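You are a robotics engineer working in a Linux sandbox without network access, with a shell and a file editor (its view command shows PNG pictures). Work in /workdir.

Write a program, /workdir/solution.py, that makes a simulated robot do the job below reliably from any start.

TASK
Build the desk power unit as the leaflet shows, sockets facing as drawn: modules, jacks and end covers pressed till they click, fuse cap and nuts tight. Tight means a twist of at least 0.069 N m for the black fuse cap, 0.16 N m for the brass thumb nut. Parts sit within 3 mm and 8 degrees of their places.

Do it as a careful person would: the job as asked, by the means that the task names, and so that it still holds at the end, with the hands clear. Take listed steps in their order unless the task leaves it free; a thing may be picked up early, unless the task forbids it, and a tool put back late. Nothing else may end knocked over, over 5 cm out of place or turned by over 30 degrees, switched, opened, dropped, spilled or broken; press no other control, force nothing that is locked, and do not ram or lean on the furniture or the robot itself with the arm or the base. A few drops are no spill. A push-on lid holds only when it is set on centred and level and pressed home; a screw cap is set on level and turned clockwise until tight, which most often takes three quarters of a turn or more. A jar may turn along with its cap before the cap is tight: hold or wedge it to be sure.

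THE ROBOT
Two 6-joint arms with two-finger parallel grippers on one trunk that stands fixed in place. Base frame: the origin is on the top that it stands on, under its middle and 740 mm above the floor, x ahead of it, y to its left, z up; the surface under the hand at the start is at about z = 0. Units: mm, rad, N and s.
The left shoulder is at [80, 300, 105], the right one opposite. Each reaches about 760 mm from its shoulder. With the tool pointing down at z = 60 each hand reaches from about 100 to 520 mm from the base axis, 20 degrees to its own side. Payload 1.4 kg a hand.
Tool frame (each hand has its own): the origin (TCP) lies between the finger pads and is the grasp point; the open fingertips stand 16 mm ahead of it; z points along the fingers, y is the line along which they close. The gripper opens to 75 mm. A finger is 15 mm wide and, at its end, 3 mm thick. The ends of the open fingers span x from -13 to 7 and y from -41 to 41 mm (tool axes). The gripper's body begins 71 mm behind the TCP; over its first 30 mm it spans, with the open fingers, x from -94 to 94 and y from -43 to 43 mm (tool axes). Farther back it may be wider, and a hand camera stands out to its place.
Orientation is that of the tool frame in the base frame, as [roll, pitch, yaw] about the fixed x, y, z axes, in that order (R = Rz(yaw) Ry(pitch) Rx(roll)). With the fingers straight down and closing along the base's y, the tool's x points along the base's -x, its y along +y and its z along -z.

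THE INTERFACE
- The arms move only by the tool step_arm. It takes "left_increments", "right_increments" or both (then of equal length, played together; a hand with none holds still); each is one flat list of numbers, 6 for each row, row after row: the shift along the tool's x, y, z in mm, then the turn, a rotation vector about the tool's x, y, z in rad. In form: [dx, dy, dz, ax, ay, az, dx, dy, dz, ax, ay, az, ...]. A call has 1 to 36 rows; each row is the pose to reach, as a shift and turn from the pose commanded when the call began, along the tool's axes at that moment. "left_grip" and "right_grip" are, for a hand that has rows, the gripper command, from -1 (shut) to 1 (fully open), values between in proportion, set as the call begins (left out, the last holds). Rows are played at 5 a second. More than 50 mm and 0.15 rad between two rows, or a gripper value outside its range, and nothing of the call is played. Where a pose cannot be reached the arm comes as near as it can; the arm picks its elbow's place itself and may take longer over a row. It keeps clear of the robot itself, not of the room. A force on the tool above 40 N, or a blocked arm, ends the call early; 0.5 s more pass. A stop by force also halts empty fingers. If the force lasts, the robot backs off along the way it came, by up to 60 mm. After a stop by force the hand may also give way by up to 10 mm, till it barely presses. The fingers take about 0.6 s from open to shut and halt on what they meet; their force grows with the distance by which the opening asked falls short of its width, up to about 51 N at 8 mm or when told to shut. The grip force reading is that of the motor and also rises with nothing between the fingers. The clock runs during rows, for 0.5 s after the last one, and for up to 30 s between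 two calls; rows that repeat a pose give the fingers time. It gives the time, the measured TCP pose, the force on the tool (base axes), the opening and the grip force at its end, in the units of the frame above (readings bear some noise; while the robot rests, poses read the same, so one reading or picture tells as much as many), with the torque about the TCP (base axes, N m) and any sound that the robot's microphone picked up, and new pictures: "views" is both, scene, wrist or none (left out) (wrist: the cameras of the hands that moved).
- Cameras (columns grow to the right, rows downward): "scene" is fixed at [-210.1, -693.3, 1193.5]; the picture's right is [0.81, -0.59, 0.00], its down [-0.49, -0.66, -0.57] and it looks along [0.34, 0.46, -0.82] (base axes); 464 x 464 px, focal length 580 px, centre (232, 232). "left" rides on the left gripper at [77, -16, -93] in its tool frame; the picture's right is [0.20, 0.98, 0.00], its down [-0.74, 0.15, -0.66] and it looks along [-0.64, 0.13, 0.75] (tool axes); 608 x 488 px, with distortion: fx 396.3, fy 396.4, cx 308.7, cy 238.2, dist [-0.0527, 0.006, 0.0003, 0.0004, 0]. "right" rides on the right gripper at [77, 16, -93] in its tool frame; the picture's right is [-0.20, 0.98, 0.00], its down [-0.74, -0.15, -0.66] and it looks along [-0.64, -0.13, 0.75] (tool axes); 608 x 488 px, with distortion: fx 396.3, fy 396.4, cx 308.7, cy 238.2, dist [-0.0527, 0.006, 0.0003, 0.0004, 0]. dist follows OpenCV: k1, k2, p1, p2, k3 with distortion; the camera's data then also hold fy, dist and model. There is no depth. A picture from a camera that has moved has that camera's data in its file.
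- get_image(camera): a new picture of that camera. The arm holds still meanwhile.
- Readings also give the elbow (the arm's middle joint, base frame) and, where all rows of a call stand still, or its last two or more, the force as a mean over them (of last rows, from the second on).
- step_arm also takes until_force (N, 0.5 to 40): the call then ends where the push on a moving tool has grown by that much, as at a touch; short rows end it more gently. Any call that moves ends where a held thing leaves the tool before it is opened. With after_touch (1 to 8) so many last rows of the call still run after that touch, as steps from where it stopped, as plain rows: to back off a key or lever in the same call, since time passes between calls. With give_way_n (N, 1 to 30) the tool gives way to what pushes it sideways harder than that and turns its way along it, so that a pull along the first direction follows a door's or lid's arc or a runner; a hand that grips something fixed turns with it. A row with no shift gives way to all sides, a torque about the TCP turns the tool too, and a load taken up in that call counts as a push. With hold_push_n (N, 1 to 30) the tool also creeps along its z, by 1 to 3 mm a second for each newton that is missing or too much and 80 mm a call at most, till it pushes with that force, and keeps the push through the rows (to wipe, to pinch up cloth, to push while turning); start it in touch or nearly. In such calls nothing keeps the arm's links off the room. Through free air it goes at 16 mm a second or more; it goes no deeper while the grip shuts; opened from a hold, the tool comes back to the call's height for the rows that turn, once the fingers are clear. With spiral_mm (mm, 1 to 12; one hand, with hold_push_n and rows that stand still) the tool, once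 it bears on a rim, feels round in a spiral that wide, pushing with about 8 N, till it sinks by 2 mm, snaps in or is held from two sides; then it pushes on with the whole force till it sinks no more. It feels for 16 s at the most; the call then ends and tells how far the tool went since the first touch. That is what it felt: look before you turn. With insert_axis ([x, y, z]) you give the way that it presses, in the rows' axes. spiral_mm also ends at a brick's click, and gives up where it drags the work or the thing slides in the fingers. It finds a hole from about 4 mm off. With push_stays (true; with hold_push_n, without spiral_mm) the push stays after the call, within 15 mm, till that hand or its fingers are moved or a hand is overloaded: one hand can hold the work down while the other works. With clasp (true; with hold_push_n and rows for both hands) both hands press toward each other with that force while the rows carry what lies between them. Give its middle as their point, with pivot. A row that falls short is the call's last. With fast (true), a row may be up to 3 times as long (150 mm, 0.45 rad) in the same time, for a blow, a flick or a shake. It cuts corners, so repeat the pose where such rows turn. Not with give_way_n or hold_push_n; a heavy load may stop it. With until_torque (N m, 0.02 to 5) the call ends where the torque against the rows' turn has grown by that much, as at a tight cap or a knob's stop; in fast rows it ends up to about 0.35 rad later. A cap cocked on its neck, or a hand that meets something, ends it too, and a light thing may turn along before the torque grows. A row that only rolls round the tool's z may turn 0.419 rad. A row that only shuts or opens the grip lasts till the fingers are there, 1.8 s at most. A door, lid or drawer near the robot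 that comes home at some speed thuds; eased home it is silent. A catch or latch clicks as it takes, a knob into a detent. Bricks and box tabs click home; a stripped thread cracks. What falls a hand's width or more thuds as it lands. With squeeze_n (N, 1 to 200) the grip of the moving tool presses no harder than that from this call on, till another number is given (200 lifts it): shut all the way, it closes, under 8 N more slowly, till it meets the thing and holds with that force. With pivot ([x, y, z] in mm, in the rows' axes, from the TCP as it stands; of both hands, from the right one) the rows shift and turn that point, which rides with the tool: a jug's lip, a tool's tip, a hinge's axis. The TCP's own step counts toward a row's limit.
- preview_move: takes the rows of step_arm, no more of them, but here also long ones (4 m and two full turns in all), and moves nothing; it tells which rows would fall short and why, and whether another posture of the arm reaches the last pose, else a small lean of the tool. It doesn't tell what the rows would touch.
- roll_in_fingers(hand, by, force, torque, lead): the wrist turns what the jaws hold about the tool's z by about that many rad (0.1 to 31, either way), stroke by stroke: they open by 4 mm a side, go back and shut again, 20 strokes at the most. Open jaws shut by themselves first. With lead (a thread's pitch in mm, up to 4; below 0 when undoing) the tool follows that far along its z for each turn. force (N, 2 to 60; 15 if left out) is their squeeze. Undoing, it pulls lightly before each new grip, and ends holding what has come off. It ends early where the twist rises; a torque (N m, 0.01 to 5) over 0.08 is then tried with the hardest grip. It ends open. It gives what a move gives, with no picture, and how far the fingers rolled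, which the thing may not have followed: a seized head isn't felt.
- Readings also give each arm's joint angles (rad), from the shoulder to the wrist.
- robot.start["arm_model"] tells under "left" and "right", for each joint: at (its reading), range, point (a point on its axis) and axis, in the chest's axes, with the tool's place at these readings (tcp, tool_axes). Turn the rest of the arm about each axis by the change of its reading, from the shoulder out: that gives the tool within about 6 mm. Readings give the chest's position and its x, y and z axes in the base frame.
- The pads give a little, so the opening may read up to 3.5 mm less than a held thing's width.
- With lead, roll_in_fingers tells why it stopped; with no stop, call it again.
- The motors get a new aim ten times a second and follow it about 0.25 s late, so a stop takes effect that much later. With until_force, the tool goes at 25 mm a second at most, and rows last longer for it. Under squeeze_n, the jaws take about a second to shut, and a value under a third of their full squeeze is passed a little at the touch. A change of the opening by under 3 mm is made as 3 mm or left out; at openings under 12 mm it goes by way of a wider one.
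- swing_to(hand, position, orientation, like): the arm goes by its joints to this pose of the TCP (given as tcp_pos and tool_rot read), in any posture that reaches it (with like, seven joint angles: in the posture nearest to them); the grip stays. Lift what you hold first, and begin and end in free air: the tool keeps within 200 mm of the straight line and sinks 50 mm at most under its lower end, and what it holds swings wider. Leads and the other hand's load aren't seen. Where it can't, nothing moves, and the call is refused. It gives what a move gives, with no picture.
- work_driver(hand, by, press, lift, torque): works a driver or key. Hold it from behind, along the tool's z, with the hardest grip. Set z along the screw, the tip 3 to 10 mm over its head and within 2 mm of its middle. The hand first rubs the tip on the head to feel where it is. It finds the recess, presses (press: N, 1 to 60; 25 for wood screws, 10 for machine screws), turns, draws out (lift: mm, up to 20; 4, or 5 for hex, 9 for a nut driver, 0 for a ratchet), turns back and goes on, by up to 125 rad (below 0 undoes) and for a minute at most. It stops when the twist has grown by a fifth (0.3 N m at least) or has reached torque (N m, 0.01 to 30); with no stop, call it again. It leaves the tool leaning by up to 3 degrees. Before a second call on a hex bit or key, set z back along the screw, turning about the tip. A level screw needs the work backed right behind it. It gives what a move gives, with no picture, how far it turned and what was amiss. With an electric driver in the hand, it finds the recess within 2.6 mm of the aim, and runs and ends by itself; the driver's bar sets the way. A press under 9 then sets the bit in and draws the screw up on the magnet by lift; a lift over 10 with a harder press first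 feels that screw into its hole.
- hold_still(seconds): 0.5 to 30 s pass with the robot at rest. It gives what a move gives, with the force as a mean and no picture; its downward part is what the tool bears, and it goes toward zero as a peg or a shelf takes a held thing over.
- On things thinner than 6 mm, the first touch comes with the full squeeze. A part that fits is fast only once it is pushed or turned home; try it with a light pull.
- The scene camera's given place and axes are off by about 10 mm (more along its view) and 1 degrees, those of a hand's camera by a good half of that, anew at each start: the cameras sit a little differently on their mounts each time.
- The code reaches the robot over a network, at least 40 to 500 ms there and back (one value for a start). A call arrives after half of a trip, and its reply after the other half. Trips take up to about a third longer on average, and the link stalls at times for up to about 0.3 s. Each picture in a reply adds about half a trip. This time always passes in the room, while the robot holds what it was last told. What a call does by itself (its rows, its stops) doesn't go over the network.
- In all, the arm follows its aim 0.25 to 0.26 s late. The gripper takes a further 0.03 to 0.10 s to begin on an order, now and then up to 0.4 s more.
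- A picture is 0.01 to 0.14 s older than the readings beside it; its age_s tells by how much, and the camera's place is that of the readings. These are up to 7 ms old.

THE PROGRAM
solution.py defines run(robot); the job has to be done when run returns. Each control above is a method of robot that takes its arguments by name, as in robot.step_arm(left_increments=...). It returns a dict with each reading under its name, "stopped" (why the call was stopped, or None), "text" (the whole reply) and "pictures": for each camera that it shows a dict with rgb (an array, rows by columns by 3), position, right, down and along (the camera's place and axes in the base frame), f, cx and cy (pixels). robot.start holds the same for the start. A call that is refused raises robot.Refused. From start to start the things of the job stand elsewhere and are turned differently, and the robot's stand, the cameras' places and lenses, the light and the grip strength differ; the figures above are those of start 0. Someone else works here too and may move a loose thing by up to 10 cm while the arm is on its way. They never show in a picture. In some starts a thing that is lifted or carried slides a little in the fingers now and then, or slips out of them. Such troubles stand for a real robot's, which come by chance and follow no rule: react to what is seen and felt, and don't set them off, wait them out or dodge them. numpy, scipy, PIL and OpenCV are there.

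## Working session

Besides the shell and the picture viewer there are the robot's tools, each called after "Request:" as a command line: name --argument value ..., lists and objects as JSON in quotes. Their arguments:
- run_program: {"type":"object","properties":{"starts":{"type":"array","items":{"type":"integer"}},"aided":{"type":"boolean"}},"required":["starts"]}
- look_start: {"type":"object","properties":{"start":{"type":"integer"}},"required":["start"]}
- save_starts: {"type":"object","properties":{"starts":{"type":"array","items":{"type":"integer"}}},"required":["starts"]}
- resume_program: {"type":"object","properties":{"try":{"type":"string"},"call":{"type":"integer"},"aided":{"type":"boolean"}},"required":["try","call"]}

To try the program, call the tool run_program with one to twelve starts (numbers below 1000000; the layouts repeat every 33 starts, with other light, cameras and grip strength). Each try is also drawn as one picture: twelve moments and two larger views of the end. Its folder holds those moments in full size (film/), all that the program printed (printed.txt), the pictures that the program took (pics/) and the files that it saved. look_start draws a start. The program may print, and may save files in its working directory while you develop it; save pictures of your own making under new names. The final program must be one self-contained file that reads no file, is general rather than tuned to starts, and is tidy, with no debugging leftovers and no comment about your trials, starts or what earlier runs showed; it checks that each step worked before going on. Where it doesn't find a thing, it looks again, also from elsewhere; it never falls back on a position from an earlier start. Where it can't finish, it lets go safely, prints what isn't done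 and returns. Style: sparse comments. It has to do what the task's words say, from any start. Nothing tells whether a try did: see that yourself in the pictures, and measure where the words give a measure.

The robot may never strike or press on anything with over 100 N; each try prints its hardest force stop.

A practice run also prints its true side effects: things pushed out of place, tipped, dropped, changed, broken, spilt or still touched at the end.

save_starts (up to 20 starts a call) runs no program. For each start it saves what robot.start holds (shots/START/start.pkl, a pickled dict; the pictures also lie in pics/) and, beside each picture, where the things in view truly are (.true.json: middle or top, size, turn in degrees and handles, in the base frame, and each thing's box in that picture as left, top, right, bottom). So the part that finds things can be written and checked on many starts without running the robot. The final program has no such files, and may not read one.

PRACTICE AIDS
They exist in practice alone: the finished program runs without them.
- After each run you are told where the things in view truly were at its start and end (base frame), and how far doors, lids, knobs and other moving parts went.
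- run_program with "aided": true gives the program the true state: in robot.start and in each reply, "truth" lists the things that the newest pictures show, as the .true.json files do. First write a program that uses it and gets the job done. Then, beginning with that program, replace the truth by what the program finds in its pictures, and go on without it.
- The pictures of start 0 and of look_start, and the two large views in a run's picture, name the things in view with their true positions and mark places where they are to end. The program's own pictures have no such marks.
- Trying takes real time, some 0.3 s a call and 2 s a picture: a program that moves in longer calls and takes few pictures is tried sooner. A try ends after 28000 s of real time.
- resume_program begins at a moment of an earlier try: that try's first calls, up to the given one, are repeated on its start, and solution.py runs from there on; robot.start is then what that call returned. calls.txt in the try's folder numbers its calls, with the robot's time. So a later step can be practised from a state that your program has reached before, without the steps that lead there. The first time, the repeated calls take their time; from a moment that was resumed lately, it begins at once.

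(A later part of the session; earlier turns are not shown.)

```bash
cd /workdir && cat src/80_job.py src/90_run.py
```

```text
# ---------------------------------------------------------------- the job

class Step:
    """A part's seat on its host, the heights over it at which the part enters and catches, and how it is made fast."""

    def __init__(self, kind, host, x, z, entry, catch=0., torque=0.):
        self.kind, self.host, self.seat, self.entry, self.catch, self.torque = kind, host, shift(x, 0, z), entry, catch, torque
        self.lean = (8 if torque else 20) * DEG
        self.inside, self.sunk = max(entry - 8, catch), entry - {NUT: 1.1, CAP: 1.75}.get(kind, 3.5)
        self.proud = entry + 5 if torque else entry - 0.5 if catch else 5
        self.wall = (RIM + FASCIA - TONGUE_TOP) * (kind is COVER)


STEPS = ([Step(kind, HOUSING, x, FLOOR, RIM - FLOOR, 10 if kind is DATA else 5.5)
          for kind, x in zip(MODULES, (WALLS[:-1] + WALLS[1:]) / 2)]
         + [Step(kind, DATA, x, TOP - 20, 20, 6) for kind, x in zip(JACKS, PORTS.values())]
         + [Step(FUSE, HOLDER, 0, 20.7, 25.3), Step(CAP, HOLDER, 0, TOP, 6.2, 4.3, torque=0.069),
            Step(FRAME, HOUSING, 0, RIM, STUD_TOP - RIM)]
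         + [Step(NUT, HOUSING, s * STUD_X, RIM + FASCIA, 8.3, 5.5, torque=0.16) for s in BOTH]
         + [Step(COVER, HOUSING, s * TONGUE_X, FLOOR, TONGUE_TOP - FLOOR, 6) for s in BOTH])
TAPS = np.array([(0, 0), (1, 0), (-1, 0), (0, 0), (0.5, 1), (0.5, -1), (-0.5, 1), (-0.5, -1)])
CLOCKWISE = np.array([turn(z=-angle) for angle in np.arange(0, 720, 4) * DEG])


class Builder(Handler):
    """Guides the parts into their places and makes them fast."""

    def __init__(self, robot):
        super().__init__(robot)
        self.lost, self.needed_fit, self.presses = False, 0., 0

    def host(self, step):
        return next(body for body in self.world.built if body.kind is step.host)

    def seat(self, step, height=0.):
        return self.host(step).pose @ step.seat @ shift(z=height)

    def find_housing(self):
        """Looks for the housing afresh, with all that is built into it."""
        world, unit = self.world, self.world.built
        for body, x in itertools.product(unit[:1], (-170, 0, 170)):
            world.doubt(apply(body.pose, (x, 0, 0)))
        world.built = []
        try:
            unit = self.find_group(unit or [Body(HOUSING, np.eye(4))])
        finally:
            world.built = unit
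        self.lost = False

    def check_housing(self):
        self.lost = self.world.unit_fit < self.needed_fit
        if self.lost:
            self.needed_fit *= 0.8
            raise Failed('the housing is not where it was')

    def sight(self, arm, step):
        """Looks at the held part and its host. Returns where the part is, as seen from its seat."""
        view, host = self.look(arm), self.host(step)
        self.check_housing()
        if host.kind is not HOUSING:
            host.loosen((0.3, 0.3, 0, 0, 0, 0.005))
            fit([(view, host)], self.world.bodies, (3,))
            host.place(host.pose)
        return (inv(self.seat(step)) @ arm.tool @ arm.hold)[:3, 3]

    def has_entered(self, arm, step):
        spot = self.sight(arm, step)
        return spot[2] < step.sunk and norm(spot[:2]) < 3

    def wobble(self, arm, step, twins):
        """Turns a cap or nut to and fro on the rim and circles it meanwhile, so that it drops onto the thread."""
        tools = self.seat(step, step.entry - 2) @ twins @ inv(arm.hold)
        rows = [arm.aim(shift(radius * np.cos(k), radius * np.sin(k)) @ tools[min(2 * abs((k + 8) % 16 - 8), len(tools) - 1)])
                for k, radius in enumerate(np.interp(range(33), (0, 25, 32), (0.5, 2.5, 0)))]
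        self.play(arm, paced([arm.command] + rows))

    def bites(self, arm, step, twins):
        """Gives a cap or nut its first turn. Returns whether it is then seen on the thread; if not, it is turned back."""
        if not self.has_entered(arm, step):
            self.wobble(arm, step, twins)
        tools = self.seat(step, step.catch - 0.5) @ twins @ inv(arm.hold)
        with contextlib.suppress(Failed):
            self.twist(arm, tools, 0.1)
            if self.has_entered(arm, step):
                return True
        self.turn_back(arm, tools)
        return False

    def guide(self, arm, step, twins):
        """Lines the held part up and lowers it, from slightly different places till it is seen to enter."""
        def tool(height):
            berth = 0.2 * np.sign(step.seat[0, 3]) * np.clip(height - step.entry, 0, step.wall) + 0.4 * (step.kind in MODULES)
            return self.seat(step, height) @ shift(tap[0] + berth, tap[1]) @ twins[0] @ inv(arm.hold)

        def sinks(height):
            self.glide(arm, tool(height), stride=2)
            return (arm.tool - tool(height))[2, 3] < 2 or arm.reading('wrist_force')[2] < 10 + 1.5 * attempt

        def lowest():
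            heights = np.arange(step.catch, step.inside + 1)
            room = self.world.room(arm, arm.solve(np.array([tool(h) for h in heights]))[0], self.width, [arm.held])
            return heights[np.argmax(np.minimum(room, 1.5))]

        def enters():
            if step.torque:
                sinks(step.catch - 1)
                return self.bites(arm, step, twins)
            return sinks(step.entry - 4.5) and sinks(step.inside) and self.has_entered(arm, step) and sinks(lowest())

        tap = TAPS[0]
        self.travel(arm, arm.raised(tool(step.entry + step.wall), 16), views='wrist')
        self.sight(arm, step)
        for attempt, tap in enumerate(TAPS * (0.7 if step.kind.round else 1.3)):
            for _ in range(3):
                if strain(arm, tool(step.inside)[None], self.width) >= NEVER or tool(0)[2, 2] > -np.cos(2.5 * step.lean):
                    raise Failed(f'the {step.kind.name} hangs askew')
                self.glide(arm, tool(step.entry + 3), stride=6, views='wrist')
                self.sight(arm, step)
                if apart(arm.tool, tool(step.entry + 3), step.kind.shape.radius) < 1.5:
                    break
                arm.trim()
            self.glide(arm, tool(step.entry + 1.5))
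            self.settle(arm, tool(step.entry + 1.5), 0.5 + step.kind.shape.radius / 200)
            if enters():
                break
            self.glide(arm, tool(step.entry + 9), views='wrist')
            self.sight(arm, step)
        else:
            raise Failed(f'the {step.kind.name} does not go in')

    def height(self, arm, step):
        """How far the newest part stands above its seat, by sight. If it has left its place, it counts as loose again."""
        world, view, body = self.world, self.picture(arm), self.world.built.pop()
        view.hand.append((body.shape, inv(view.pose) @ body.pose))
        world.locate(view)
        view.hand.pop()
        world.built.append(body)
        self.check_housing()
        seat = self.seated(body, step)
        starts = [shift(z=z) @ seat for z in np.arange(0, step.entry + 3, 3)]
        fit_best(view, body, world.bodies, starts, (0.4, 0.4, 3, 0.02, 0.02, 0.02), (6, 3))
        height = apply(body.pose - seat, body.shape.centre)[2]
        body.place(shift(z=height) @ seat)
        if not self.rig.clicks and (body.score < 0.45 or height > step.proud):
            starts = [start @ turn(*tilt) for start in starts[::-2][:3] for tilt in [(0, 0, 0), *circle(0.3, 0, n=4)]]
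            fit_best(view, body, world.bodies, starts, (3, 3, 3, 0.2, 0.2, 0.1), (14, 7, 3))
            world.loose.append(world.built.pop())
            raise Failed(f'the {step.kind.name} is not in its place')
        return height

    def seated(self, body, step):
        return min(self.seat(step) @ step.kind.twins, key=lambda at: apart(at, body.pose))

    def set_in(self, step):
        """Brings a part into its place and lets go of it."""
        twins = step.kind.twins[::1 + step.kind.round]
        arm, goal = self.fetch(step.kind, self.seat(step, step.inside) @ twins, step.lean)
        twins = self.arc(arm, step, step.catch, inv(arm.hold), arm.held) if step.torque else twins[goal:]
        self.rig.clicks = 0
        self.guide(arm, step, twins)
        self.world.built.append(self.let_go(arm))
        self.rise(arm, 25, views='wrist')
        self.height(arm, step)

    def press(self, step, body):
        """Pushes a part home with the fingertips."""
        gap, top = 10 if body.kind in JACKS else 37, min(body.shape.high[2], TOP)
        tips = np.array([spin @ pose(DOWN, top * UP) @ turn(y=lean) @ shift(-1, 0, -TIP)
                         for spin in spins(2) for lean in np.arange(-30, 21, 5) * DEG])
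        costs = np.array([strain(arm, body.pose @ tips, gap, self.world, self.world.built) + arm.parked
                          for arm in self.rig.arms]) + 30 * (1 + tips[:, 2, 2])
        side, best = np.unravel_index(np.argmin(costs), costs.shape)
        arm, tip = self.rig.arms[side], tips[best]
        if apart(arm.tool, body.pose @ tip, 60) > 50:
            self.make_way(arm)
            self.travel(arm, shift(z=15) @ body.pose @ tip, gap, 'wrist')
            self.height(arm, step)
        self.glide(arm, shift(z=10) @ body.pose @ tip, shift(z=2) @ body.pose @ tip, stride=6, gap=gap)
        axis = -arm.tool[2, :3]
        for _ in range(3):
            self.wait(arm, 12, hold_push_n=30, insert_axis=axis.tolist())
            if self.rig.clicks:
                break
        arm.command = arm.command @ shift(*axis * ((inv(arm.command) @ arm.read)[:3, 3] @ axis + 14))
        self.glide(arm, shift(z=16) @ body.pose @ tip, views='wrist')
        arm.command = arm.command @ shift(*axis * ((inv(arm.command) @ arm.read)[:3, 3] @ axis))
        self.presses += 1
        if self.height(arm, step) > (3 if self.rig.clicks else 0.7) or not self.rig.clicks and self.presses < 3:
            raise Failed(f'the {step.kind.name} has not clicked home')

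    def arc(self, arm, step, height, grasp, body):
        """The longest run of clockwise turns through which this arm can take the part."""
        tools = self.seat(step, height) @ CLOCKWISE @ grasp
        good = strain(arm, tools, self.width + 2 * SPARE, self.world, [body]) < 3
        good[1:] &= np.abs(np.diff(arm.solve(tools)[0][:, 5])) < 0.3
        runs = ndimage.label(good)[0]
        if not runs.any():
            raise Failed(f'the {arm.side} hand cannot turn the {step.kind.name}')
        return CLOCKWISE[runs == np.argmax(np.bincount(runs)[1:]) + 1][:62]

    def twist(self, arm, tools, torque):
        """Turns what the fingers hold through these poses. Returns whether it met that torque.

        The wrist springs back at such a stop, so it then goes a little further and stays wound up.
        """
        rows = [arm.aim(shift(z=-1) @ tool) for tool in tools[nearest(tools, arm.tool):]]
        stopped = self.rig.step({arm: paced([arm.command] + rows[:max(len(rows) - 4, 1)])[:36]}, until_torque=torque)
        if stopped and 'torque' not in stopped:
            raise Failed(stopped)
        if stopped:
            here = nearest(rows, arm.read)
            self.play(arm, paced([arm.command] + rows[here:here + 5]))
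        return bool(stopped)

    def turn_back(self, arm, tools):
        rows = paced([arm.command] + [arm.aim(tool) for tool in tools[nearest(tools, arm.tool)::-1]])
        self.play(arm, rows + rows[-1:], views='wrist')

    def screw(self, step, body):
        """Turns a cap or nut down stroke by stroke, till it holds against half as much again as is asked."""
        grasp, arcs = pose(DOWN, (body.shape.high[2] - 8.5 + TIP) * UP) @ shift(1), {}
        for arm in self.rig.arms:
            with contextlib.suppress(Failed):
                arcs[arm] = len(self.arc(arm, step, 0, grasp, body)) - 10 * arm.parked
        arm = max(arcs, key=arcs.get, default=arm)
        height, squeeze, snug = (body.pose - self.seat(step))[2, 3], 12 + 150 * step.torque, False
        self.make_way(arm)
        start = self.seat(step, height) @ self.arc(arm, step, height, grasp, body)[0] @ grasp
        self.travel(arm, shift(z=14) @ start, self.width + 2 * SPARE, 'wrist')
        for _ in range(30):
            height = np.clip(self.height(arm, step), 0, step.entry)
            tools = self.seat(step, height) @ self.arc(arm, step, height, grasp, body)[:14 if snug else None] @ grasp
            self.glide(arm, tools[0], stride=8)
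            self.wait(arm, 4, 0, squeeze_n=squeeze)
            self.check_grip(arm, body)
            tight = self.twist(arm, tools, 1.5 * step.torque if snug else 0.1)
            self.wait(arm, 3, self.width + 2 * SPARE)
            arm.trim()
            if tight and snug and height < 1.5:
                return self.rise(arm, 30)
            squeeze, snug = squeeze + 6 * (snug and not tight), tight
            self.turn_back(arm, shift(z=5) @ tools)
        raise Failed(f'the {step.kind.name} does not get tight')

    def build_in(self, step):
        """Does whatever is still missing of a step."""
        world = self.world
        if (self.lost or not world.built) and not any(arm.held for arm in self.rig.arms):
            self.find_housing()
        if len(world.built) < STEPS.index(step) + 2:
            self.set_in(step)
        body = world.built[-1]
        if step.catch:
            (self.screw if step.torque else self.press)(step, body)
        body.place(self.seated(body, step))

    def install(self, step):
        self.used, self.needed_fit, self.presses = [], 0.55, 0
        self.persist(self.build_in, step)

    def withdraw(self):
        for arm in self.rig.arms * 2:
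            with contextlib.suppress(Failed):
                self.recover(keep=False)
            with contextlib.suppress(Failed):
                self.park(arm)


def run(robot):
    builder, to_do = Builder(robot), list(STEPS)
    try:
        builder.survey()
        while to_do:
            builder.install(to_do[0])
            to_do.pop(0)
    except Failed as trouble:
        print('giving up:', trouble)
    finally:
        builder.withdraw()
        print('not done: ' + ', '.join(step.kind.name for step in to_do) if to_do else 'the unit is built')
```

```bash
cd /workdir && cat src/60_world.py src/65_moves.py
```

```text
# ---------------------------------------------------------------- the top and what is on it

ROOMY, SILL, WINDOW, LEAFLET_SLANT = 12., 45., (640., 90.), 0.52
LOOK_SLACK, UNIT_SLACK = np.array([2, 2, 2, 0.01, 0.01, 0.01]), np.array([1., 1, 0, 0, 0, 0.005])
SPOTS = grid(np.arange(-60, 720, 20), np.arange(-760, 761, 20), [0]).reshape(-1, 3)
SPOTS = SPOTS[np.min([norm((SPOTS - base)[:, :2]) for base in BASES.values()], 0) < 650]


def at_cells(image, points):
    row, column = np.moveaxis(np.clip(cells(points) + 0.5, 0, np.array(CELLS) - 1).astype(int), -1, 0)
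    return image[row, column]


def sharpness(offsets):
    """How well a camera sees spots of the top that lie this way from it."""
    distance = norm(offsets)
    return np.clip((560 - distance) / 240, 0, 1) * np.clip((-offsets[..., 2] / distance - 0.45) / 0.3, 0, 1)


class World:
    """The free part of the top, the things lying on it and those that are built in."""

    def __init__(self):
        self.loose, self.built, self.stand = [], [], Body(STAND, np.eye(4))
        self.votes, self.seen = np.zeros(CELLS, np.float32), np.zeros(len(SPOTS))
        self.unit_fit = 1.
        self.chart([])

    @property
    def bodies(self):
        return self.built + self.loose

    def lying(self, kind):
        return [b for b in self.loose if b.kind is kind]

    def short_of(self, kind):
        return kind.count - sum(b.kind is kind for b in self.bodies)

    def chart(self, views):
        """Adds views to the map. Whatever lies beyond the top's edge or hides it counts as a wall."""
        for view in views:
            labels = overhead(view, unexplained(view, self.bodies, 4), 0)
            self.votes += (labels == BARE) + 0.4 * (labels == SHADE) - 0.5 * (labels > SHADE)
        top = cv2.morphologyEx(np.uint8(self.votes > 0.3), cv2.MORPH_OPEN, disc(3))
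        for points in [apply(body.pose, body.shape.points) for body in self.bodies] + STAND.shape.solids:
            fill(top, cells(points), 1)
        parts = cv2.connectedComponents(cv2.morphologyEx(top, cv2.MORPH_CLOSE, disc(18)))[1]
        whole = np.uint8(ndimage.binary_fill_holes(parts == np.argmax(np.bincount(parts.ravel(), minlength=2)[1:]) + 1))
        self.top, self.holes = cv2.erode(whole, disc(4)), cv2.morphologyEx(whole & ~top, cv2.MORPH_OPEN, disc(3))
        fill(whole, cells(square(345, 385, 0, x=85)), 1)
        row = int((130 - CORNER[0]) / CELL)
        whole[:row] |= whole[row]
        self.far = CORNER[0] + CELL * np.flatnonzero(whole.sum(1) > 20)[-1]
        self.inside = CELL * np.subtract(*(cv2.distanceTransform(m, cv2.DIST_L2, 5) for m in (whole, 1 - whole)))

    def on_top(self, spot):
        return spot[0] > -60 and at_cells(self.top, spot)

    def note(self, view):
        self.seen += sharpness(SPOTS - view.eye) * (view.label_at(view.project(SPOTS), cv2.erode(view.labels, disc(12))) > 0)

    def doubt(self, spot):
        """Marks the surroundings of a spot as the first place to search."""
        self.seen = np.minimum(self.seen, np.interp(norm((SPOTS - spot)[:, :2]), (0, 150, 151), (-2.5, -1.5, 99)))

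    def interest(self):
        """How much each spot is worth a look: little seen, next to things, unexplained or holding a doubtful thing."""
        weights = 0.2 ** self.seen * np.interp(at_cells(self.inside, SPOTS), (-120, 0), (0, 0.3))
        doubts = at_cells(cv2.dilate(self.holes, disc(15)), SPOTS) * any(self.short_of(k) > 0 for k in LOOSE)
        for body in self.loose:
            distance = norm(SPOTS - body.centre)
            weights += 0.03 ** self.seen * (distance < 130)
            doubts[distance < 45] = body.kind in LOOSE and (body.merit < 1 / 520 or self.short_of(body.kind) < 0)
        return (weights + 5 * doubts * 0.6 ** self.seen) * (self.distance(SPOTS, [self.stand], 25) >= 25)

    def distance(self, points, bodies, limit):
        """How far each point is from the boxes round these bodies' solids."""
        distance = np.full(len(points), float(limit))
        for body in bodies:
            corners = apply(body.pose, body.shape.points)
            close = np.flatnonzero(np.abs(points[:, 1] - corners[:, 1].mean()) < body.shape.radius + limit)
            close = close[((points[close] > corners.min(0) - limit) & (points[close] < corners.max(0) + limit)).all(1)]
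            local = apply(inv(body.pose), points[close])
            for solid in body.shape.solids if len(close) else ():
                beyond = np.maximum(solid.min(0) - local, local - solid.max(0))
                distance[close] = np.minimum(distance[close], outside(beyond))
        return distance

    def room(self, arm, q, width, ignore=(), parked=False):
        """For many joint readings, the arm's distance from all else. Beside it, a window frame may jut from the wall."""
        points, radii = arm.spheres(q, width)
        if arm.held and arm.held not in ignore:
            tools, shape = arm.tools(q) @ arm.hold, arm.held.shape
            load = grid(*[np.linspace(a, b, int((b - a) / 25) + 2) for a, b in zip(shape.low, shape.high)]).reshape(-1, 3)
            points = np.concatenate([points, load @ tools[:, :3, :3].transpose(0, 2, 1) + tools[:, None, :3, 3]], 1)
            radii = np.r_[radii, np.zeros(len(load))]
        x, y, z = np.moveaxis(points, -1, 0)
        behind = np.clip(np.min([self.far - WINDOW[0] - x + radii, np.abs(y) - 300, z + radii - WINDOW[1]], 0) / 25, 0, 1)
        inside = at_cells(self.inside, points - np.clip(z, 0, 260)[..., None] * (LEAFLET_SLANT, 0, 0)) - SILL * behind
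        room = 0.35 * (np.min([inside, self.far - x, x + 55 + np.maximum(z - 220, 0) * 3], 0) - radii)
        for bodies, chosen in (([b for b in self.bodies if b not in ignore], z - radii < 70 + ROOMY),
                               ([self.stand], (x < 160) & (radii < 45))):
            distance = self.distance(points[chosen], bodies, 44 + ROOMY) - np.broadcast_to(radii, room.shape)[chosen]
            room[chosen] = np.minimum(room[chosen], distance)
        other = next(a for a in arm.rig.arms if a is not arm)
        theirs, sizes = other.spheres((other.solve(other.rest)[0] if parked else other.joints)[None], other.gap)
        own, their = ((r > 12) | (np.arange(len(r)) % 9 == 0) for r in (radii, sizes))
        gaps = cdist(points[:, own].reshape(-1, 3), theirs[0, their]) - sizes[their]
        bumps = [0.5 + norm((q - bump) * (15, 15, 12, 8, 8, 4)) for bump in arm.bumps]
        gaps = gaps.min(1).reshape(len(q), -1) - radii[own]
        return np.min([room.min(1), 0.3 * (gaps.min(1) - 40), (arm.leeway(q, width) + 6) / 4, *bumps], 0)

    def move_unit(self, at):
        carry = from_twist(to_twist(at @ inv(self.built[0].home)))
        for body in self.built:
            body.place(carry @ body.home)

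    def locate(self, view):
        """Corrects a view, and with it the hand's pose, by the known things in it."""
        shown, nodes, tries = in_sight(view, self.bodies, 330), self.bodies + [view], []
        for node in nodes:
            node.place(node.pose)
        for reaches in (12, 6, 3), (4, 3):
            view.arm.anchor(view, LOOK_SLACK)
            drift = Unknown(6)
            for body in self.bodies:
                body.place(body.home)
                if body in shown and body.kind is not HOUSING:
                    body.loosen(ON_TOP if body in self.loose else (0.3, 0.3, 0.15, 0, 0, 0.3 / body.shape.radius))
                if body in self.built:
                    body.free(adjoint(inv(body.home) @ self.built[0].home) * UNIT_SLACK, drift)
            traces = fit([(view, body) for body in shown], self.bodies, reaches)
            tries.append((support(traces), support([t for t in traces if t.body in self.built]),
                          LOOK_SLACK * view.terms[0][0].value, [node.pose for node in nodes]))
            if tries[-1][0] > 0.8:
                break
        _, self.unit_fit, slack, poses = max(tries, key=lambda found: found[0])
        view.arm.slack = view.arm.slack + slack
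        if self.built:
            self.move_unit(poses[0])
        for node, at in zip(nodes, poses):
            if node not in self.built:
                node.place(at)

    def revise(self, views, kinds):
        """Forgets what the last of these views shows to be gone or shows much better, and takes in what is new."""
        view, sharper = views[-1], []
        whole = [blob for blob in blobs(view, view.labels) if blob.alone > 0.5] if views[1:] else []
        for body in in_sight(view, [b for b in self.loose if b.kind is not FUSE], 450):
            gain, area = agreement(view, body, self.bodies)
            needed = body.merit * (0.7 if self.short_of(body.kind) < 0 else 1.4)
            if area > 150 and gain < 0.25 * area and view.label_at(view.project(body.centre)) != HIDDEN:
                self.loose.remove(body)
            elif body.kind is not FRAME and any(
                    blob.merit > needed and np.mean(view.cast(blob.pixels, [body])[3] == 0) > 0.15 for blob in whole):
                self.loose.remove(body)
                sharper.append(body)
        self.loose += discover([view], views, self.bodies, kinds, self.on_top)
        self.loose += [b for b in sharper if not any(overlap(b, other) or overlap(other, b) for other in self.loose)]
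        for body in self.lying(COVER):
            orient(view, body, self.bodies)


# ---------------------------------------------------------------- moving and looking

CRUISE = 85.


class Mover:
    """Takes the hands about without touching anything, and keeps the world up to date from their pictures."""

    def __init__(self, robot):
        self.rig, self.world, self.dice = Rig(robot), World(), np.random.default_rng(0)

    def play(self, arm, rows, gap=None, views=None, **options):
        for first in range(0, len(rows), 36):
            if views and first + 36 >= len(rows):
                options['views'] = views
            stopped = self.rig.step({arm: rows[first:first + 36]}, gap, **options)
            if stopped:
                raise Failed(stopped)

    def wait(self, arm, rows=1, gap=None, **options):
        self.play(arm, [arm.command] * rows, gap, **options)

    def lowest(self, arm, q):
        points, radii = arm.spheres(q, arm.gap)
        low = (points[..., 2] - radii).min(1)
        if arm.held:
            loads = arm.tools(q) @ arm.hold
            low = np.minimum(low, (loads[:, 2, :3] @ arm.held.shape.points.T).min(1) + loads[:, 2, 3])
        return low

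    def way(self, arm, goal):
        """Joint readings from here to the goal: up, across and down."""
        ends = np.array([arm.joints, goal])
        up, down = (arm.solve(arm.raised(tool, CRUISE - low))[0] for tool, low in zip(arm.tools(ends), self.lowest(arm, ends)))
        need = min(self.world.room(arm, np.array([up, down]), arm.gap).min() - 0.5, ROOMY)
        ways, costs = [], []
        for spread in np.linspace(0, 1, 150):
            shares = np.sort(self.dice.uniform(-0.3, 1.3, (2, 6)).clip(0, 1), 0) if spread else np.c_[[1 / 3, 2 / 3]]
            vias = up + (down - up) * shares + spread * self.dice.normal((0, -0.2, 0, 0, 0, 0), 0.35)
            way = np.vstack([np.linspace(a, b, 10) for a, b in itertools.pairwise([up, *vias.clip(*LIMITS * 0.98), down])])
            room = min(self.world.room(arm, way, arm.gap).min(), self.lowest(arm, way).min() - 55)
            if room >= min(need, 2):
                ways.append(way)
                costs.append(np.abs(np.diff(way, axis=0)).max(1).sum() + max(need - room, 0) / 2)
            if room >= need and (not spread or len(ways) > 5):
                break
        if not ways:
            raise Failed(f'the {arm.side} arm has no free way')
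        return np.r_[np.linspace(ends[0], up, 4), ways[np.argmin(costs)], np.linspace(down, goal, 4)]

    def travel(self, arm, tool, gap=None, views=None):
        """Takes the hand to a pose. If it meets something, it backs off and keeps away from there in future."""
        arm.slack = np.zeros(6)
        way = self.way(arm, inverse(arm.side, arm.aim(tool))[0])
        rows = paced([arm.command, *forward(arm.side, way[1:])])
        try:
            self.play(arm, rows + rows[-1:], gap, views)
            if apart(arm.read, arm.command, 100) > 16:
                raise Failed(f'the {arm.side} hand fell short')
        except Failed as trouble:
            if 'held thing' not in str(trouble):
                arm.bumps += [arm.joints, way[-1]]
                back = way[np.argmin(norm(way - arm.joints))::-1][:5]
                self.rig.step({arm: paced([arm.command, *forward(arm.side, back)])})
            raise
        finally:
            arm.trim(np.interp(apart(arm.read, arm.command, 100), (1, 4), (0.2, 1)))

    def park(self, arm):
        if not arm.parked:
            self.travel(arm, arm.rest)

    def picture(self, arm):
        if arm.side not in self.rig.reply['pictures']:
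            self.wait(arm, views='wrist')
        view = arm.view()
        if arm.tone is not None:
            label(view, arm.tone)
        return view

    def outlooks(self, arm, spots, weights):
        """Free poses from which the hand sees these spots well, the best first, each after its worth."""
        q = self.dice.uniform((-1.6, -0.8, 0.9, 0.5, -1.1, -1.95), (1.6, 0.9, 2.4, 1.48, 1.1, 1.95), (5000, 6))
        eyes = arm.tools(q) @ arm.mount
        good = np.flatnonzero((eyes[:, 2, 2] < -0.72) & (np.abs(eyes[:, 2, 3] - 300) < 90))
        good = good[self.lowest(arm, q[good]) > CRUISE]
        good = good[self.world.room(arm, q[good], 0) > 10][:300]
        worth = []
        for eye in eyes[good]:
            arm.blind.place(eye)
            worth.append(weights @ (sharpness(spots - eye[:3, 3]) * arm.blind.label_at(arm.blind.project(spots))))
        worth = worth / (1 + 0.08 * np.abs(q[good] - arm.joints).max(1))
        return [(worth[i], arm, arm.tools(q[good[i]])) for i in np.argsort(-worth)[:4]]

    def scout(self, weights, arms, least=0.):
        """Takes the picture that shows most of the weighted spots, if it is worth that much."""
        wanted = weights > 0.02 * weights.max()
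        choices = [choice for arm in arms for choice in self.outlooks(arm, SPOTS[wanted], weights[wanted])]
        for worth, arm, tool in sorted(choices, key=lambda choice: -choice[0]):
            if worth < least:
                return None
            try:
                self.travel(arm, tool, 0, 'wrist')
                return self.picture(arm)
            except Failed as trouble:
                print('looking from elsewhere:', trouble)
        raise Failed('no place to look from')

    def get_bearings(self):
        """Looks round from above the near part of the top, and learns the cameras' seats and the arms' errors."""
        rig, world, views = self.rig, self.world, []
        shots = {arm: [(rig.reply['pictures'][arm.side], arm.gap)] for arm in rig.arms}
        for gap in OPEN / 2, 0:
            rig.step({arm: [arm.read] * 4 for arm in rig.arms}, gap, views='wrist')
            for arm in rig.arms:
                shots[arm].append((rig.reply['pictures'][arm.side], arm.gap))
        for arm in rig.arms:
            arm.blind = View(shots[arm][0][0], arm.mount)
            fingers = [(shape, np.eye(4)) for shape in (FINGERS[-1].shape, FINGERS[1].shape, PALM)]
            arm.blind.labels = np.pad(~arm.blind.cover(fingers, 14)[14:-14, 14:-14], 14)
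            self.park(arm)
        for arm in rig.arms:
            own, before = [], world.seen.copy()
            for _ in range(6):
                weights = 0.35 ** (world.seen - 0.7 * before) * np.interp(at_cells(world.inside, SPOTS), (-250, 0), (0.1, 1))
                own.append(self.scout(weights * (SPOTS[:, 0] > 60), [arm]))
                own[-1].labels = np.uint8(arm.blind.labels)
                world.note(own[-1])
                shots[arm] = (shots[arm] + [(rig.reply['pictures'][arm.side], arm.gap)])[:5]
            self.park(arm)
            seat_camera(arm, shots[arm], own)
            arm.tone = top_tone(own)
            for view in own:
                label(view, arm.tone)
                arm.anchor(view, SLACK, learn=True)
            views += own
        match_blobs(views)
        for view in views:
            view.place(view.pose)
        world.built = [b for b in [find_long(HOUSING, views, [])] if b]
        frame = [b for b in [find_long(FRAME, views, world.built)] if b]
        for most, reaches in (1, (12, 6, 3)), (3, (6, 3)):
            world.chart(views)
            world.loose = frame + discover(views, views, world.built + frame, LOOSE, world.on_top, most)
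            calibrate(views, world.bodies, reaches)
            world.votes[:] = 0
        world.chart(views)
        world.seen[:] = 0
        for view in views:
            world.note(view)
        return views

    def survey(self):
        world, views = self.world, self.get_bearings()
        for _ in range(16):
            view = self.scout(world.interest(), self.rig.arms, 0 if any(world.short_of(k) for k in LOOSE) else 25)
            if not view:
                break
            views.append(view)
            world.locate(views[-1])
            world.chart(views[-1:])
            world.revise(views, LOOSE)
            world.note(views[-1])
        calibrate(views, world.bodies, (6, 3))
        world.votes[:] = 0
        world.chart(views)
        for view, body in itertools.product(views, world.lying(COVER)):
            orient(view, body, world.bodies)
        return views
```

```bash
cd /workdir && cat src/30_vision.py src/70_route.py
```

```text
# ---------------------------------------------------------------- fitting edges

OPPONENT = np.array([[1 / 3, 1 / 3, 1 / 3], [0.7, -0.7, 0], [0.4, 0.4, -0.8]], np.float32)


class Unknown:
    """Numbers that a fit finds, each expected near zero with unit spread."""

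    def __init__(self, size):
        self.value = np.zeros(size)


class Node:
    """A pose that a fit may change: its home, moved by a matrix times each of its unknowns."""

    def __init__(self, at):
        self.place(at)

    def place(self, at):
        self.home, self.pose, self.terms = at, at, []

    def free(self, play, unknown=None):
        self.terms.append((unknown or Unknown(play.shape[1]), play))
        self.update()

    def update(self):
        if self.terms:
            self.pose = self.home @ from_twist(sum(play @ unknown.value for unknown, play in self.terms))


class Body(Node):
    def __init__(self, kind, at):
        super().__init__(at)
        self.kind, self.shape = kind, kind.shape
        self.merit = self.score = self.certainty = 0.

    @property
    def centre(self):
        return apply(self.pose, self.shape.centre)

    def loosen(self, spread, axes=None):
        """Frees the body about its centre, along the base's axes or the given ones."""
        self.place(self.pose)
        spread = np.array(spread, float)
        self.free((adjoint(inv(self.pose) @ pose(axes, self.centre)) * spread)[:, spread > 0])


class View(Node):
    """One undistorted picture and the pose of its camera."""

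    def __init__(self, picture, at):
        super().__init__(at)
        self.focal = np.array([picture['f'], picture.get('fy', picture['f'])])
        self.middle = np.array([picture['cx'], picture['cy']])
        K = np.array([[self.focal[0], 0, self.middle[0]], [0, self.focal[1], self.middle[1]], [0, 0, 1]])
        self.size = np.array(picture['rgb'].shape[1::-1])
        maps = cv2.initUndistortRectifyMap(K, np.array(picture.get('dist', np.zeros(5)), float), None, K,
                                           tuple(map(int, self.size)), cv2.CV_32FC1)
        image = cv2.remap(np.uint8(picture['rgb']), *maps, cv2.INTER_CUBIC, borderMode=cv2.BORDER_REPLICATE)
        self.rgb = cv2.GaussianBlur(image, (0, 0), 0.6)
        self.hand = []
        self.labels = self.arm = self.read = None

    @property
    def eye(self):
        return self.pose[:3, 3]

    def project(self, points):
        local = apply(inv(self.pose), points)
        return local[..., :2] / np.maximum(local[..., 2:], 1) * self.focal + self.middle

    def rays(self, pixels):
        flat = (np.asarray(pixels, float) - self.middle) / self.focal
        return unit(np.concatenate([flat, np.ones(flat.shape[:-1] + (1,))], -1)) @ self.pose[:3, :3].T

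    def on_level(self, pixels, z):
        rays, eye = self.rays(pixels), self.eye
        return eye + rays * (z - eye[2]) / np.minimum(rays[..., 2:], -1e-3)

    def shows(self, pixels, border=3):
        return ((pixels > border) & (pixels < self.size - 1 - border)).all(-1)

    def sample(self, pixels):
        grid = np.float32(pixels).reshape(len(pixels), -1, 2)
        values = cv2.remap(self.rgb, grid, None, cv2.INTER_LINEAR, borderMode=cv2.BORDER_REPLICATE)
        return np.float32(values).reshape(pixels.shape[:-1] + (3,))

    def label_at(self, pixels, labels=None):
        column, row = np.moveaxis(np.clip(np.rint(pixels), 0, self.size - 1).astype(int), -1, 0)
        return (self.labels if labels is None else labels)[row, column]

    def cover(self, things, margin):
        """The pixels behind these pairs of shape and pose."""
        mask = np.zeros(self.rgb.shape[:2], np.uint8)
        for shape, at in things:
            for solid in shape.solids:
                local = apply(inv(self.pose) @ at, solid)
                front, back = local[local[:, 2] > 5], local[local[:, 2] <= 5][:, None]
                if len(front):
                    cut = front + (back - front) * (front[:, 2:] - 5) / (front[:, 2:] - back[..., 2:])
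                    local = np.vstack([front, cut.reshape(-1, 3)])
                    outline = cv2.convexHull(np.int32(local[:, :2] / local[:, 2:] * self.focal + self.middle + 0.5))
                    cv2.fillConvexPoly(mask, outline, 1)
        return cv2.dilate(mask, disc(margin)) > 0

    def cast(self, pixels, bodies):
        """What each pixel should show: distance, normal, paint and the index of the body (-1: the top)."""
        rays, eye = self.rays(pixels), self.eye
        distance = (eye[2] + 4) / np.maximum(-rays[:, 2], 1e-3)
        normal, paint, owner = np.tile(UP, (len(rays), 1)), np.zeros(len(rays), int), np.full(len(rays), -1)
        things = [(b.shape, b.pose) for b in bodies] + [(shape, self.pose @ at) for shape, at in self.hand]
        for index, (shape, at) in enumerate(things):
            towards = apply(at, shape.centre) - eye
            close = np.flatnonzero(towards @ towards - (rays @ towards) ** 2 < shape.radius ** 2)
            if len(close):
                d, n, p = shape.cast(apply(inv(at), eye), rays[close] @ at[:3, :3])
                first = d < distance[close]
                close = close[first]
                distance[close], normal[close], paint[close] = d[first], n[first] @ at[:3, :3].T, p[first]
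                owner[close] = index
        return distance, normal, paint, owner


class Trace:
    """Points on the edges of a body that a view should show, and the edges found across them."""

    def __init__(self, view, body, scene, spacing=5., most=500):
        self.view, self.body = view, body
        shape, eye = body.shape, view.eye
        front = shape.normals @ apply(inv(body.pose), eye) > shape.offsets
        one, other = front[shape.face_a], front[shape.face_b]
        edge = np.flatnonzero(np.where(shape.smooth, one != other, one | other))
        a, b = apply(body.pose, shape.a[edge]), apply(body.pose, shape.b[edge])
        closest = a + (b - a) * np.clip(((eye - a) * (b - a)).sum(1) / norm(b - a) ** 2, 0, 1)[:, None]
        count = np.ceil(norm(b - a) / norm(closest - eye) * view.focal[0] / spacing - 0.3).astype(int)
        self.edge = np.repeat(edge, count)
        self.share = (np.arange(count.sum()) - np.repeat(np.cumsum(count) - count, count) + 0.5) / np.repeat(count, count)
        along = shape.b[self.edge] - shape.a[self.edge]
        self.points = shape.a[self.edge] + along * self.share[:, None]
        self.pixels = view.project(apply(body.pose, self.points))
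        step = view.project(apply(body.pose, self.points + along / np.repeat(count, count)[:, None])) - self.pixels
        self.across = unit(step)[:, ::-1] * (1, -1)
        self.weight = np.minimum(norm(step) / 5, 1) / np.sqrt(1 + np.repeat(count, count) / 12)
        self.contrast = np.zeros((len(self.edge), 3))
        shown = np.flatnonzero(view.shows(self.pixels) & (self.weight > 0.08))
        self.keep(shown[::len(shown) // (2 * most) + 1])
        if len(self.edge):
            self.drop_hidden([body] + [b for b in scene if b is not body])

    def keep(self, chosen):
        for name in ('edge', 'share', 'points', 'pixels', 'across', 'weight', 'contrast'):
            setattr(self, name, getattr(self, name)[chosen])

    def drop_hidden(self, scene):
        n = len(self.edge)
        sides = np.vstack([self.pixels + k * self.across for k in (0.5, -0.5, 0, 2.5, -2.5)])
        distance, normal, paint, owner = (v.reshape(5, n, *v.shape[1:]) for v in self.view.cast(sides, scene))
        depth = norm(apply(self.body.pose, self.points) - self.view.eye)
        own = (owner[:2] == 0).any(0) & (distance[2] > depth - 0.3)
        crease = 1 - (normal[0] * normal[1]).sum(1)
        step = np.abs(distance[0] - distance[1]) > 1.5 + depth / 150
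        colours = PALETTE[paint[:2]]
        self.contrast = (colours[0] - colours[1]) @ OPPONENT.T / colours.mean((0, 2))[:, None]
        self.contrast[:, 0] -= np.clip(self.contrast[:, 0], -0.45, 0.45)
        self.contrast[norm(self.contrast) < 0.3] = 0
        plain = paint[0] == paint[1]
        self.weight = self.weight * np.where(plain, np.where((crease > 0.5) | step, 0.6, 0.25), 1)
        self.keep(own & (~plain | (crease > 0.1) | step) & (owner < len(scene)).all(0))

    def response(self, pixels, reach):
        """Strength of the edge at each whole step across, up to `reach` pixels to both sides."""
        steps = np.arange(-reach - 1, reach + 2)[:, None, None] * self.across[:, None, None, :]
        taps = np.array([-1.6, 0, 1.6])[:, None] * (self.across[:, ::-1] * (1, -1))[:, None, None, :]
        profile = self.view.sample(pixels[:, None, None, :] + steps + taps).mean(2) @ OPPONENT.T
        slope = profile[:, 2:] - profile[:, :-2]
        signed = np.maximum((slope * unit(self.contrast)[:, None]).sum(2), 0)
        strength = np.where(self.contrast.any(1)[:, None], signed, norm(slope))
        return strength, ndimage.uniform_filter1d(profile[:, 1:-1, 0], 5, axis=1) + 40

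    def search(self, reach):
        strength, level = self.response(self.pixels, reach + 1)
        before, here, after = strength[:, :-2], strength[:, 1:-1], strength[:, 2:]
        peaks = np.where((here >= before) & (here > after), here / level[:, 1:-1], 0)
        best = np.argsort(-peaks, 1)[:, :4]
        offset = np.arange(-reach, reach + 1) + (after - before) / np.maximum(4 * here - 2 * before - 2 * after, 1e-6)
        peaks = np.take_along_axis(peaks, best, 1)
        self.belief = peaks ** 2 / (peaks ** 2 + 0.05 ** 2) * (0.6 + 0.4 * np.minimum(peaks / 0.25, 1))
        self.found = (self.pixels * self.across).sum(1)[:, None] + np.take_along_axis(offset, best, 1)

    def match(self, blur):
        """Each point's distance from its edge, and the trust in it."""
        pixels = self.view.project(apply(self.body.pose, self.points))
        miss = (pixels * self.across).sum(1)[:, None] - self.found
        odds = self.belief * np.exp(-0.5 * np.minimum((miss / blur) ** 2, 50))
        total = odds.sum(1) + 1e-12
        return (odds * miss).sum(1) / total, total / (total + 0.15)

    def equations(self, blur):
        """Normal equations for a small move of the body in the camera's frame."""
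        miss, trust = self.match(blur)
        local = apply(inv(self.view.pose) @ self.body.pose, self.points)
        flat = self.across * self.view.focal / local[:, 2:]
        push = np.c_[flat, -(flat * local[:, :2]).sum(1) / local[:, 2]]
        J = np.c_[push, np.cross(local, push)]
        weighted = J.T * (trust * self.weight / blur ** 2)
        return weighted @ J, weighted @ miss

    def support(self):
        """The share of the edges that were found where they belong."""
        return float(self.match(0.9)[1] @ self.weight / (0.87 * self.weight.sum()))


def refine(traces, blurs):
    """Moves the views and bodies of the traces till the edges agree."""
    nodes = list(dict.fromkeys(n for t in traces for n in (t.view, t.body)))
    unknowns = list(dict.fromkeys(u for n in nodes for u, _ in n.terms))
    if not unknowns:
        return
    ends = np.cumsum([len(u.value) for u in unknowns])
    slots = {u: np.arange(end - len(u.value), end) for u, end in zip(unknowns, ends)}
    for blur in blurs:
        H, g = np.eye(ends[-1]), np.concatenate([u.value for u in unknowns])
        for t in traces:
            if t.view.terms or t.body.terms:
                h, b = t.equations(blur)
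                carry = adjoint(inv(t.view.pose) @ t.body.pose)
                J = np.hstack([-play for _, play in t.view.terms] + [carry @ play for _, play in t.body.terms])
                slot = np.concatenate([slots[u] for u, _ in t.view.terms + t.body.terms])
                np.add.at(H, np.ix_(slot, slot), J.T @ h @ J)
                np.add.at(g, slot, J.T @ b)
        step = -np.linalg.solve(H, g)
        for u in unknowns:
            u.value = u.value + step[slots[u]]
        for n in nodes:
            n.update()


def fit(pairs, scene, reaches=(8, 3)):
    """Fits pairs of a view and a body, seeking edges ever nearer. Returns the last traces."""
    traces = []
    for reach in reaches:
        traces = [t for t in (Trace(view, body, scene) for view, body in pairs) if len(t.edge) > 5]
        for t in traces:
            t.search(reach)
        if traces:
            refine(traces, np.geomspace(reach / 2, max(reach / 7, 0.7), 6))
    return traces


# ---------------------------------------------------------------- choosing grasps

NEVER, TIPPING, NOTCH = 99., 0.25, 7.5 * DEG
NUDGES = grid((0, -4, 4, -9, 9, -15, 15, -22, 22), (0, -NOTCH / 3, NOTCH / 3), (0, -0.17, 0.17)).reshape(-1, 3)
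SOLE = SPHERES[np.unique(np.argmax(Rotation.random(600, 0).apply(UP) @ SPHERES[:, :3].T + SPHERES[:, 3], 1))]


class Grasps:
    """All ways to hold a kind of part: tool poses in its frame with the fingertips just far enough over it."""

    def __init__(self, kind):
        shape, rows = kind.shape, []
        wide = shape.points[np.abs(shape.points[:, 1]) > shape.high[1] - 0.01, 2]
        low, high = np.r_[shape.low[:2], max(wide.min(), kind.grip)], np.r_[shape.high[:2], wide.max()]
        for axis, sign, angle in itertools.product(kind.axes, BOTH, np.arange(48) * NOTCH):
            y = sign * np.eye(3)[axis]
            z = rot(y * angle) @ (np.eye(3)[0] if axis == 2 else -UP)
            centre = np.where(y, shape.centre, (low + high) / 2)
            entry = np.min((high - low) / 2 / (np.abs(z) + 1e-6))
            bite = np.clip(0.75 * entry, min(8.5, entry + 2), 13)
            at = pose(np.c_[np.cross(y, z), y, z], centre + (bite - entry - TIP) * z)
            rows += [(spin @ at, (shape.high - shape.low)[axis], max(min(2 * entry - 1, 22) - bite, 0) * (not kind.round))
                     for spin in (spins(12)[:6] if kind.round else [np.eye(4)])]
        self.poses, self.widths, self.deeper = (np.array(column) for column in zip(*rows))
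        numbers = np.arange(len(rows)).reshape(2 * len(kind.axes), 48, -1)
        self.notches = np.array([0] if kind is FUSE else [0, -1, 1])
        self.akin = np.array([np.roll(numbers, notch, 1).ravel() for notch in self.notches]).T


def headroom(tools, widths):
    """How far the hand is above the top."""
    heights = tools[:, 2, :3] @ SOLE[:, :3].T + np.outer(tools[:, 2, 1] * widths / 2, SOLE[:, 4]) - SOLE[:, 3]
    return heights.min(1) + tools[:, 2, 3]


def strain(arm, tools, widths, world=None, ignore=()):
    """How unwelcome each tool pose is, counted in set-downs; without a world only reach and the top count."""
    costs, widths = np.full(len(tools), NEVER, np.float32), np.broadcast_to(widths, len(tools))
    q, margin = arm.solve(tools)
    good = np.flatnonzero((margin > 0.02) & (np.abs(tools[:, 2, 1]) < 0.17) & (tools[:, 2, 0] < 0.66))
    margin = np.minimum(margin[good], arm.solve(shift(z=12) @ tools[good])[1] + 0.02)
    above = headroom(tools[good], widths[good])
    costs[good] = np.where((margin > 0.02) & (above > 0.8), np.interp(margin, (0.02, 0.08, 0.2), (1.5, 0.25, 0))
                           + np.interp(above, (0.8, 2, 4), (1.5, 0.15, 0)) + 0.3 * (1 - tools[good, 2, 2] ** 2), NEVER)
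    good = np.flatnonzero(costs < NEVER)
    if world and len(good):
        room = world.room(arm, q[good], widths[good], ignore, parked=True)
        costs[good] += np.interp(room, (0, 0.5, 2.5, 5, ROOMY), (NEVER, 4, 0.6, 0.2, 0))
    return costs


class Route:
    """The cheapest chains of grasps and set-downs that bring a part to one of its goals."""

    def __init__(self, world, arms, body, goals, lean):
        self.world, self.arms, self.body, self.goals, self.lean = world, arms, body, goals, lean
        self.grasps, kind = Grasps(body.kind), body.kind
        self.final = np.array([np.min([self.closing(arm, goal @ self.grasps.poses, self.grasps.widths) for goal in goals], 0)
                               for arm in arms])
        places, fees = [], []
        for (spot, room), rest in itertools.product(self.spots(), kind.rests):
            upright = abs(rest[2, 2]) > 0.9
            for yaw in spins(12)[:max(12 // len(kind.twins), 1) if upright else 12]:
                places.append(shift(*spot) @ yaw @ rest)
                fees.append(1 + 6 / room + 1.5 * (kind is FUSE)
                            + (rest[2, 2] < 0.9) * (2 if kind.round else 0.2 + 0.3 * (abs(rest[2, 0]) < 0.9)))
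        self.places, self.fees, self.checked = np.array(places), np.float32(fees), np.zeros(len(places), bool)
        self.costs = np.array([self.at(place @ self.grasps.poses) for place in places])

    def spots(self):
        """Free spots of the top, well spread over the arms' reach, each with the room round the part."""
        world, found = self.world, []
        others = [b for b in world.bodies if b is not self.body] + [world.stand]
        room = np.minimum(world.distance(SPOTS + 3 * UP, others, 300), 0.6 * at_cells(world.inside, SPOTS))
        room -= self.body.shape.radius
        reach = np.array([norm((SPOTS - base)[:, :2]) for base in BASES.values()])
        for count, off in [(8, reach.max(0) - 380)] + [(6, np.abs(r - 310) - 70) for r in reach]:
            worth = np.where((room > 10) & (at_cells(world.top, SPOTS) > 0) & (SPOTS[:, 0] > 110),
                             np.minimum(room, 70) - 0.5 * np.maximum(off, 0), -1e3)
            for _ in range(count):
                best = np.argmax(worth)
                found += [(SPOTS[best], room[best])] * int(worth[best] > -1e3)
                worth[norm(SPOTS - SPOTS[best]) < 65] = -1e3
        return found or [(np.zeros(3), 1e-3)]

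    def closing(self, arm, tools, widths):
        lean = np.arccos(np.clip(-tools[:, 2, 2], -1, 1))
        costs = strain(arm, np.where((lean < 2.2 * self.lean)[:, None, None], tools, np.eye(4)), widths, self.world, [self.body])
        return costs + (lean / self.lean) ** 2

    def at(self, tools, world=None):
        """The strain of each arm with each grasp, given the tool poses that these come to."""
        costs = np.full((len(self.arms), len(tools)), NEVER, np.float32)
        level = (np.abs(tools[:, 2, 1]) < 0.17) & (tools[:, 2, 2] < -0.4)
        costs[:, level] = [strain(arm, tools[level], self.grasps.widths[level], world, [self.body]) for arm in self.arms]
        return costs

    def solve(self, choose):
        """Calls `choose` with the cost to go from each place and from each grasp, till its whole chain is checked.

        A part may be set down tipped by one notch; it then rights itself.
        """
        akin, tipping = self.grasps.akin, TIPPING * np.abs(self.grasps.notches)
        while True:
            held = self.final
            for _ in range(4):
                onward = (self.costs + held).min((1, 2)) + self.fees + np.float32(0.25) * ~self.checked
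                held = np.float32(np.minimum(self.final, ((self.costs + onward[:, None, None]).min(0)[:, akin] + tipping).min(2)))
            cost, choice, place, grasp = choose(onward, held)
            chain = []
            while len(chain) < 5:
                if place is not None:
                    chain.append(place)
                    grasp = np.unravel_index(np.argmin(self.costs[place] + held), held.shape)
                if self.final[grasp] <= held[grasp] + 1e-4:
                    break
                place = np.argmin((self.costs[:, grasp[0], akin[grasp[1]]] + tipping).min(1) + onward)
            if cost >= NEVER:
                raise Failed(f'no hand can bring the {self.body.kind.name} to its place')
            if self.checked[chain].all():
                return cost, choice, chain
            for place in chain:
                if not self.checked[place]:
                    self.costs[place] = self.at(self.places[place] @ self.grasps.poses, self.world)
                    self.checked[place] = True

    def nudged(self, slide, tilt, skew):
        """The tool poses of all grasps, slid along the part, tilted and skewed, and the strain of each."""
        body, shape = self.body, self.body.shape
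        tools = body.pose @ self.grasps.poses @ about((0, 0, TIP), turn(y=tilt))
        tools[:, :3, 3] += slide * np.cross(tools[:, :3, 1], UP)
        tips = (inv(body.pose) @ tools @ (-1, 0, TIP - 3, 1))[:, :3]
        off = (outside(np.abs(tips - shape.centre) - (shape.high - shape.centre)) > -3) | bool(slide and body.kind.round)
        tools = about(body.centre, turn(z=skew)) @ tools
        fee = 0.15 * abs(slide) + 6 * abs(tilt) + (2 if body.kind.round else 15) * abs(skew)
        return tools, self.at(tools, self.world) + NEVER * off + fee

    def first_grasp(self, used):
        """The arm, the grasp and the width with which to take the part from where it lies; rather none used before."""
        def choose(_, held):
            grasp = np.unravel_index(np.argmin(here + held), held.shape)
            return (here + held)[grasp], grasp, None, grasp

        tools, ways = (np.array(column) for column in zip(*(self.nudged(*nudge) for nudge in NUDGES)))
        here = ways.min(0)
        for arm, grasp in used:
            here[self.arms.index(arm)] += np.exp(-(((self.grasps.poses - grasp)[:, :3, :3] * 2.5) ** 2).sum((1, 2)))
        self.cost, (a, g), self.chain = self.solve(choose)
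        arm, width, grasp = self.arms[a], self.grasps.widths[g], inv(self.body.pose) @ tools[np.argmin(ways[:, a, g]), g]
        grasps = np.array([grasp @ shift(z=z) for z in np.arange(0, self.grasps.deeper[g] + 0.1)])
        costs = sum(strain(arm, place @ grasps, width, self.world, [self.body])
                    for place in [self.body.pose, *self.places[self.chain[:1]]])
        if not self.chain:
            costs += np.min([self.closing(arm, goal @ grasps, width) for goal in self.goals], 0)
        return arm, grasps[np.argmin(costs - 0.06 * np.arange(len(grasps)))], width

    def tipped(self, hold, notch):
        """All places, with the part tipped about the line along which the fingers close."""
        shape = self.body.shape
        poses = self.places @ about(shape.centre, turn(*hold[1, :3] * notch * NOTCH))
        poses[:, 2, 3] = -(poses[:, 2, :3] @ shape.points.T).min(1)
        return poses

    def next_place(self, arm, width):
        """As this arm now holds the part: the number of its goal, or else where to set it down and how it will lie."""
        def choose(onward, _):
            for _ in range(300):
                best = np.unravel_index(np.argmin(there + onward), there.shape)
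                if sure[best]:
                    break
                there[best] += strain(arm, tools[best][None], width, self.world, [self.body])[0] - bare[best]
                sure[best] = True
            best = np.unravel_index(np.argmin(there + onward + NEVER * ~sure), there.shape)
            return (there + onward)[best], best, best[1], None

        direct = self.closing(arm, self.goals @ inv(arm.hold), width)
        if direct.min() > 1.2:
            poses = np.array([self.tipped(arm.hold, notch) for notch in self.grasps.notches])
            tools = poses @ inv(arm.hold)
            bare = np.array([strain(arm, row, width) for row in tools])
            there, sure = bare + TIPPING * np.abs(self.grasps.notches)[:, None], np.zeros(bare.shape, bool)
            try:
                cost, best, _ = self.solve(choose)
                if cost < direct.min() - 0.3:
                    return None, (poses[best], self.places[best[1]])
            except Failed:
                if direct.min() >= NEVER:
                    raise
        return np.argmin(direct), None
```

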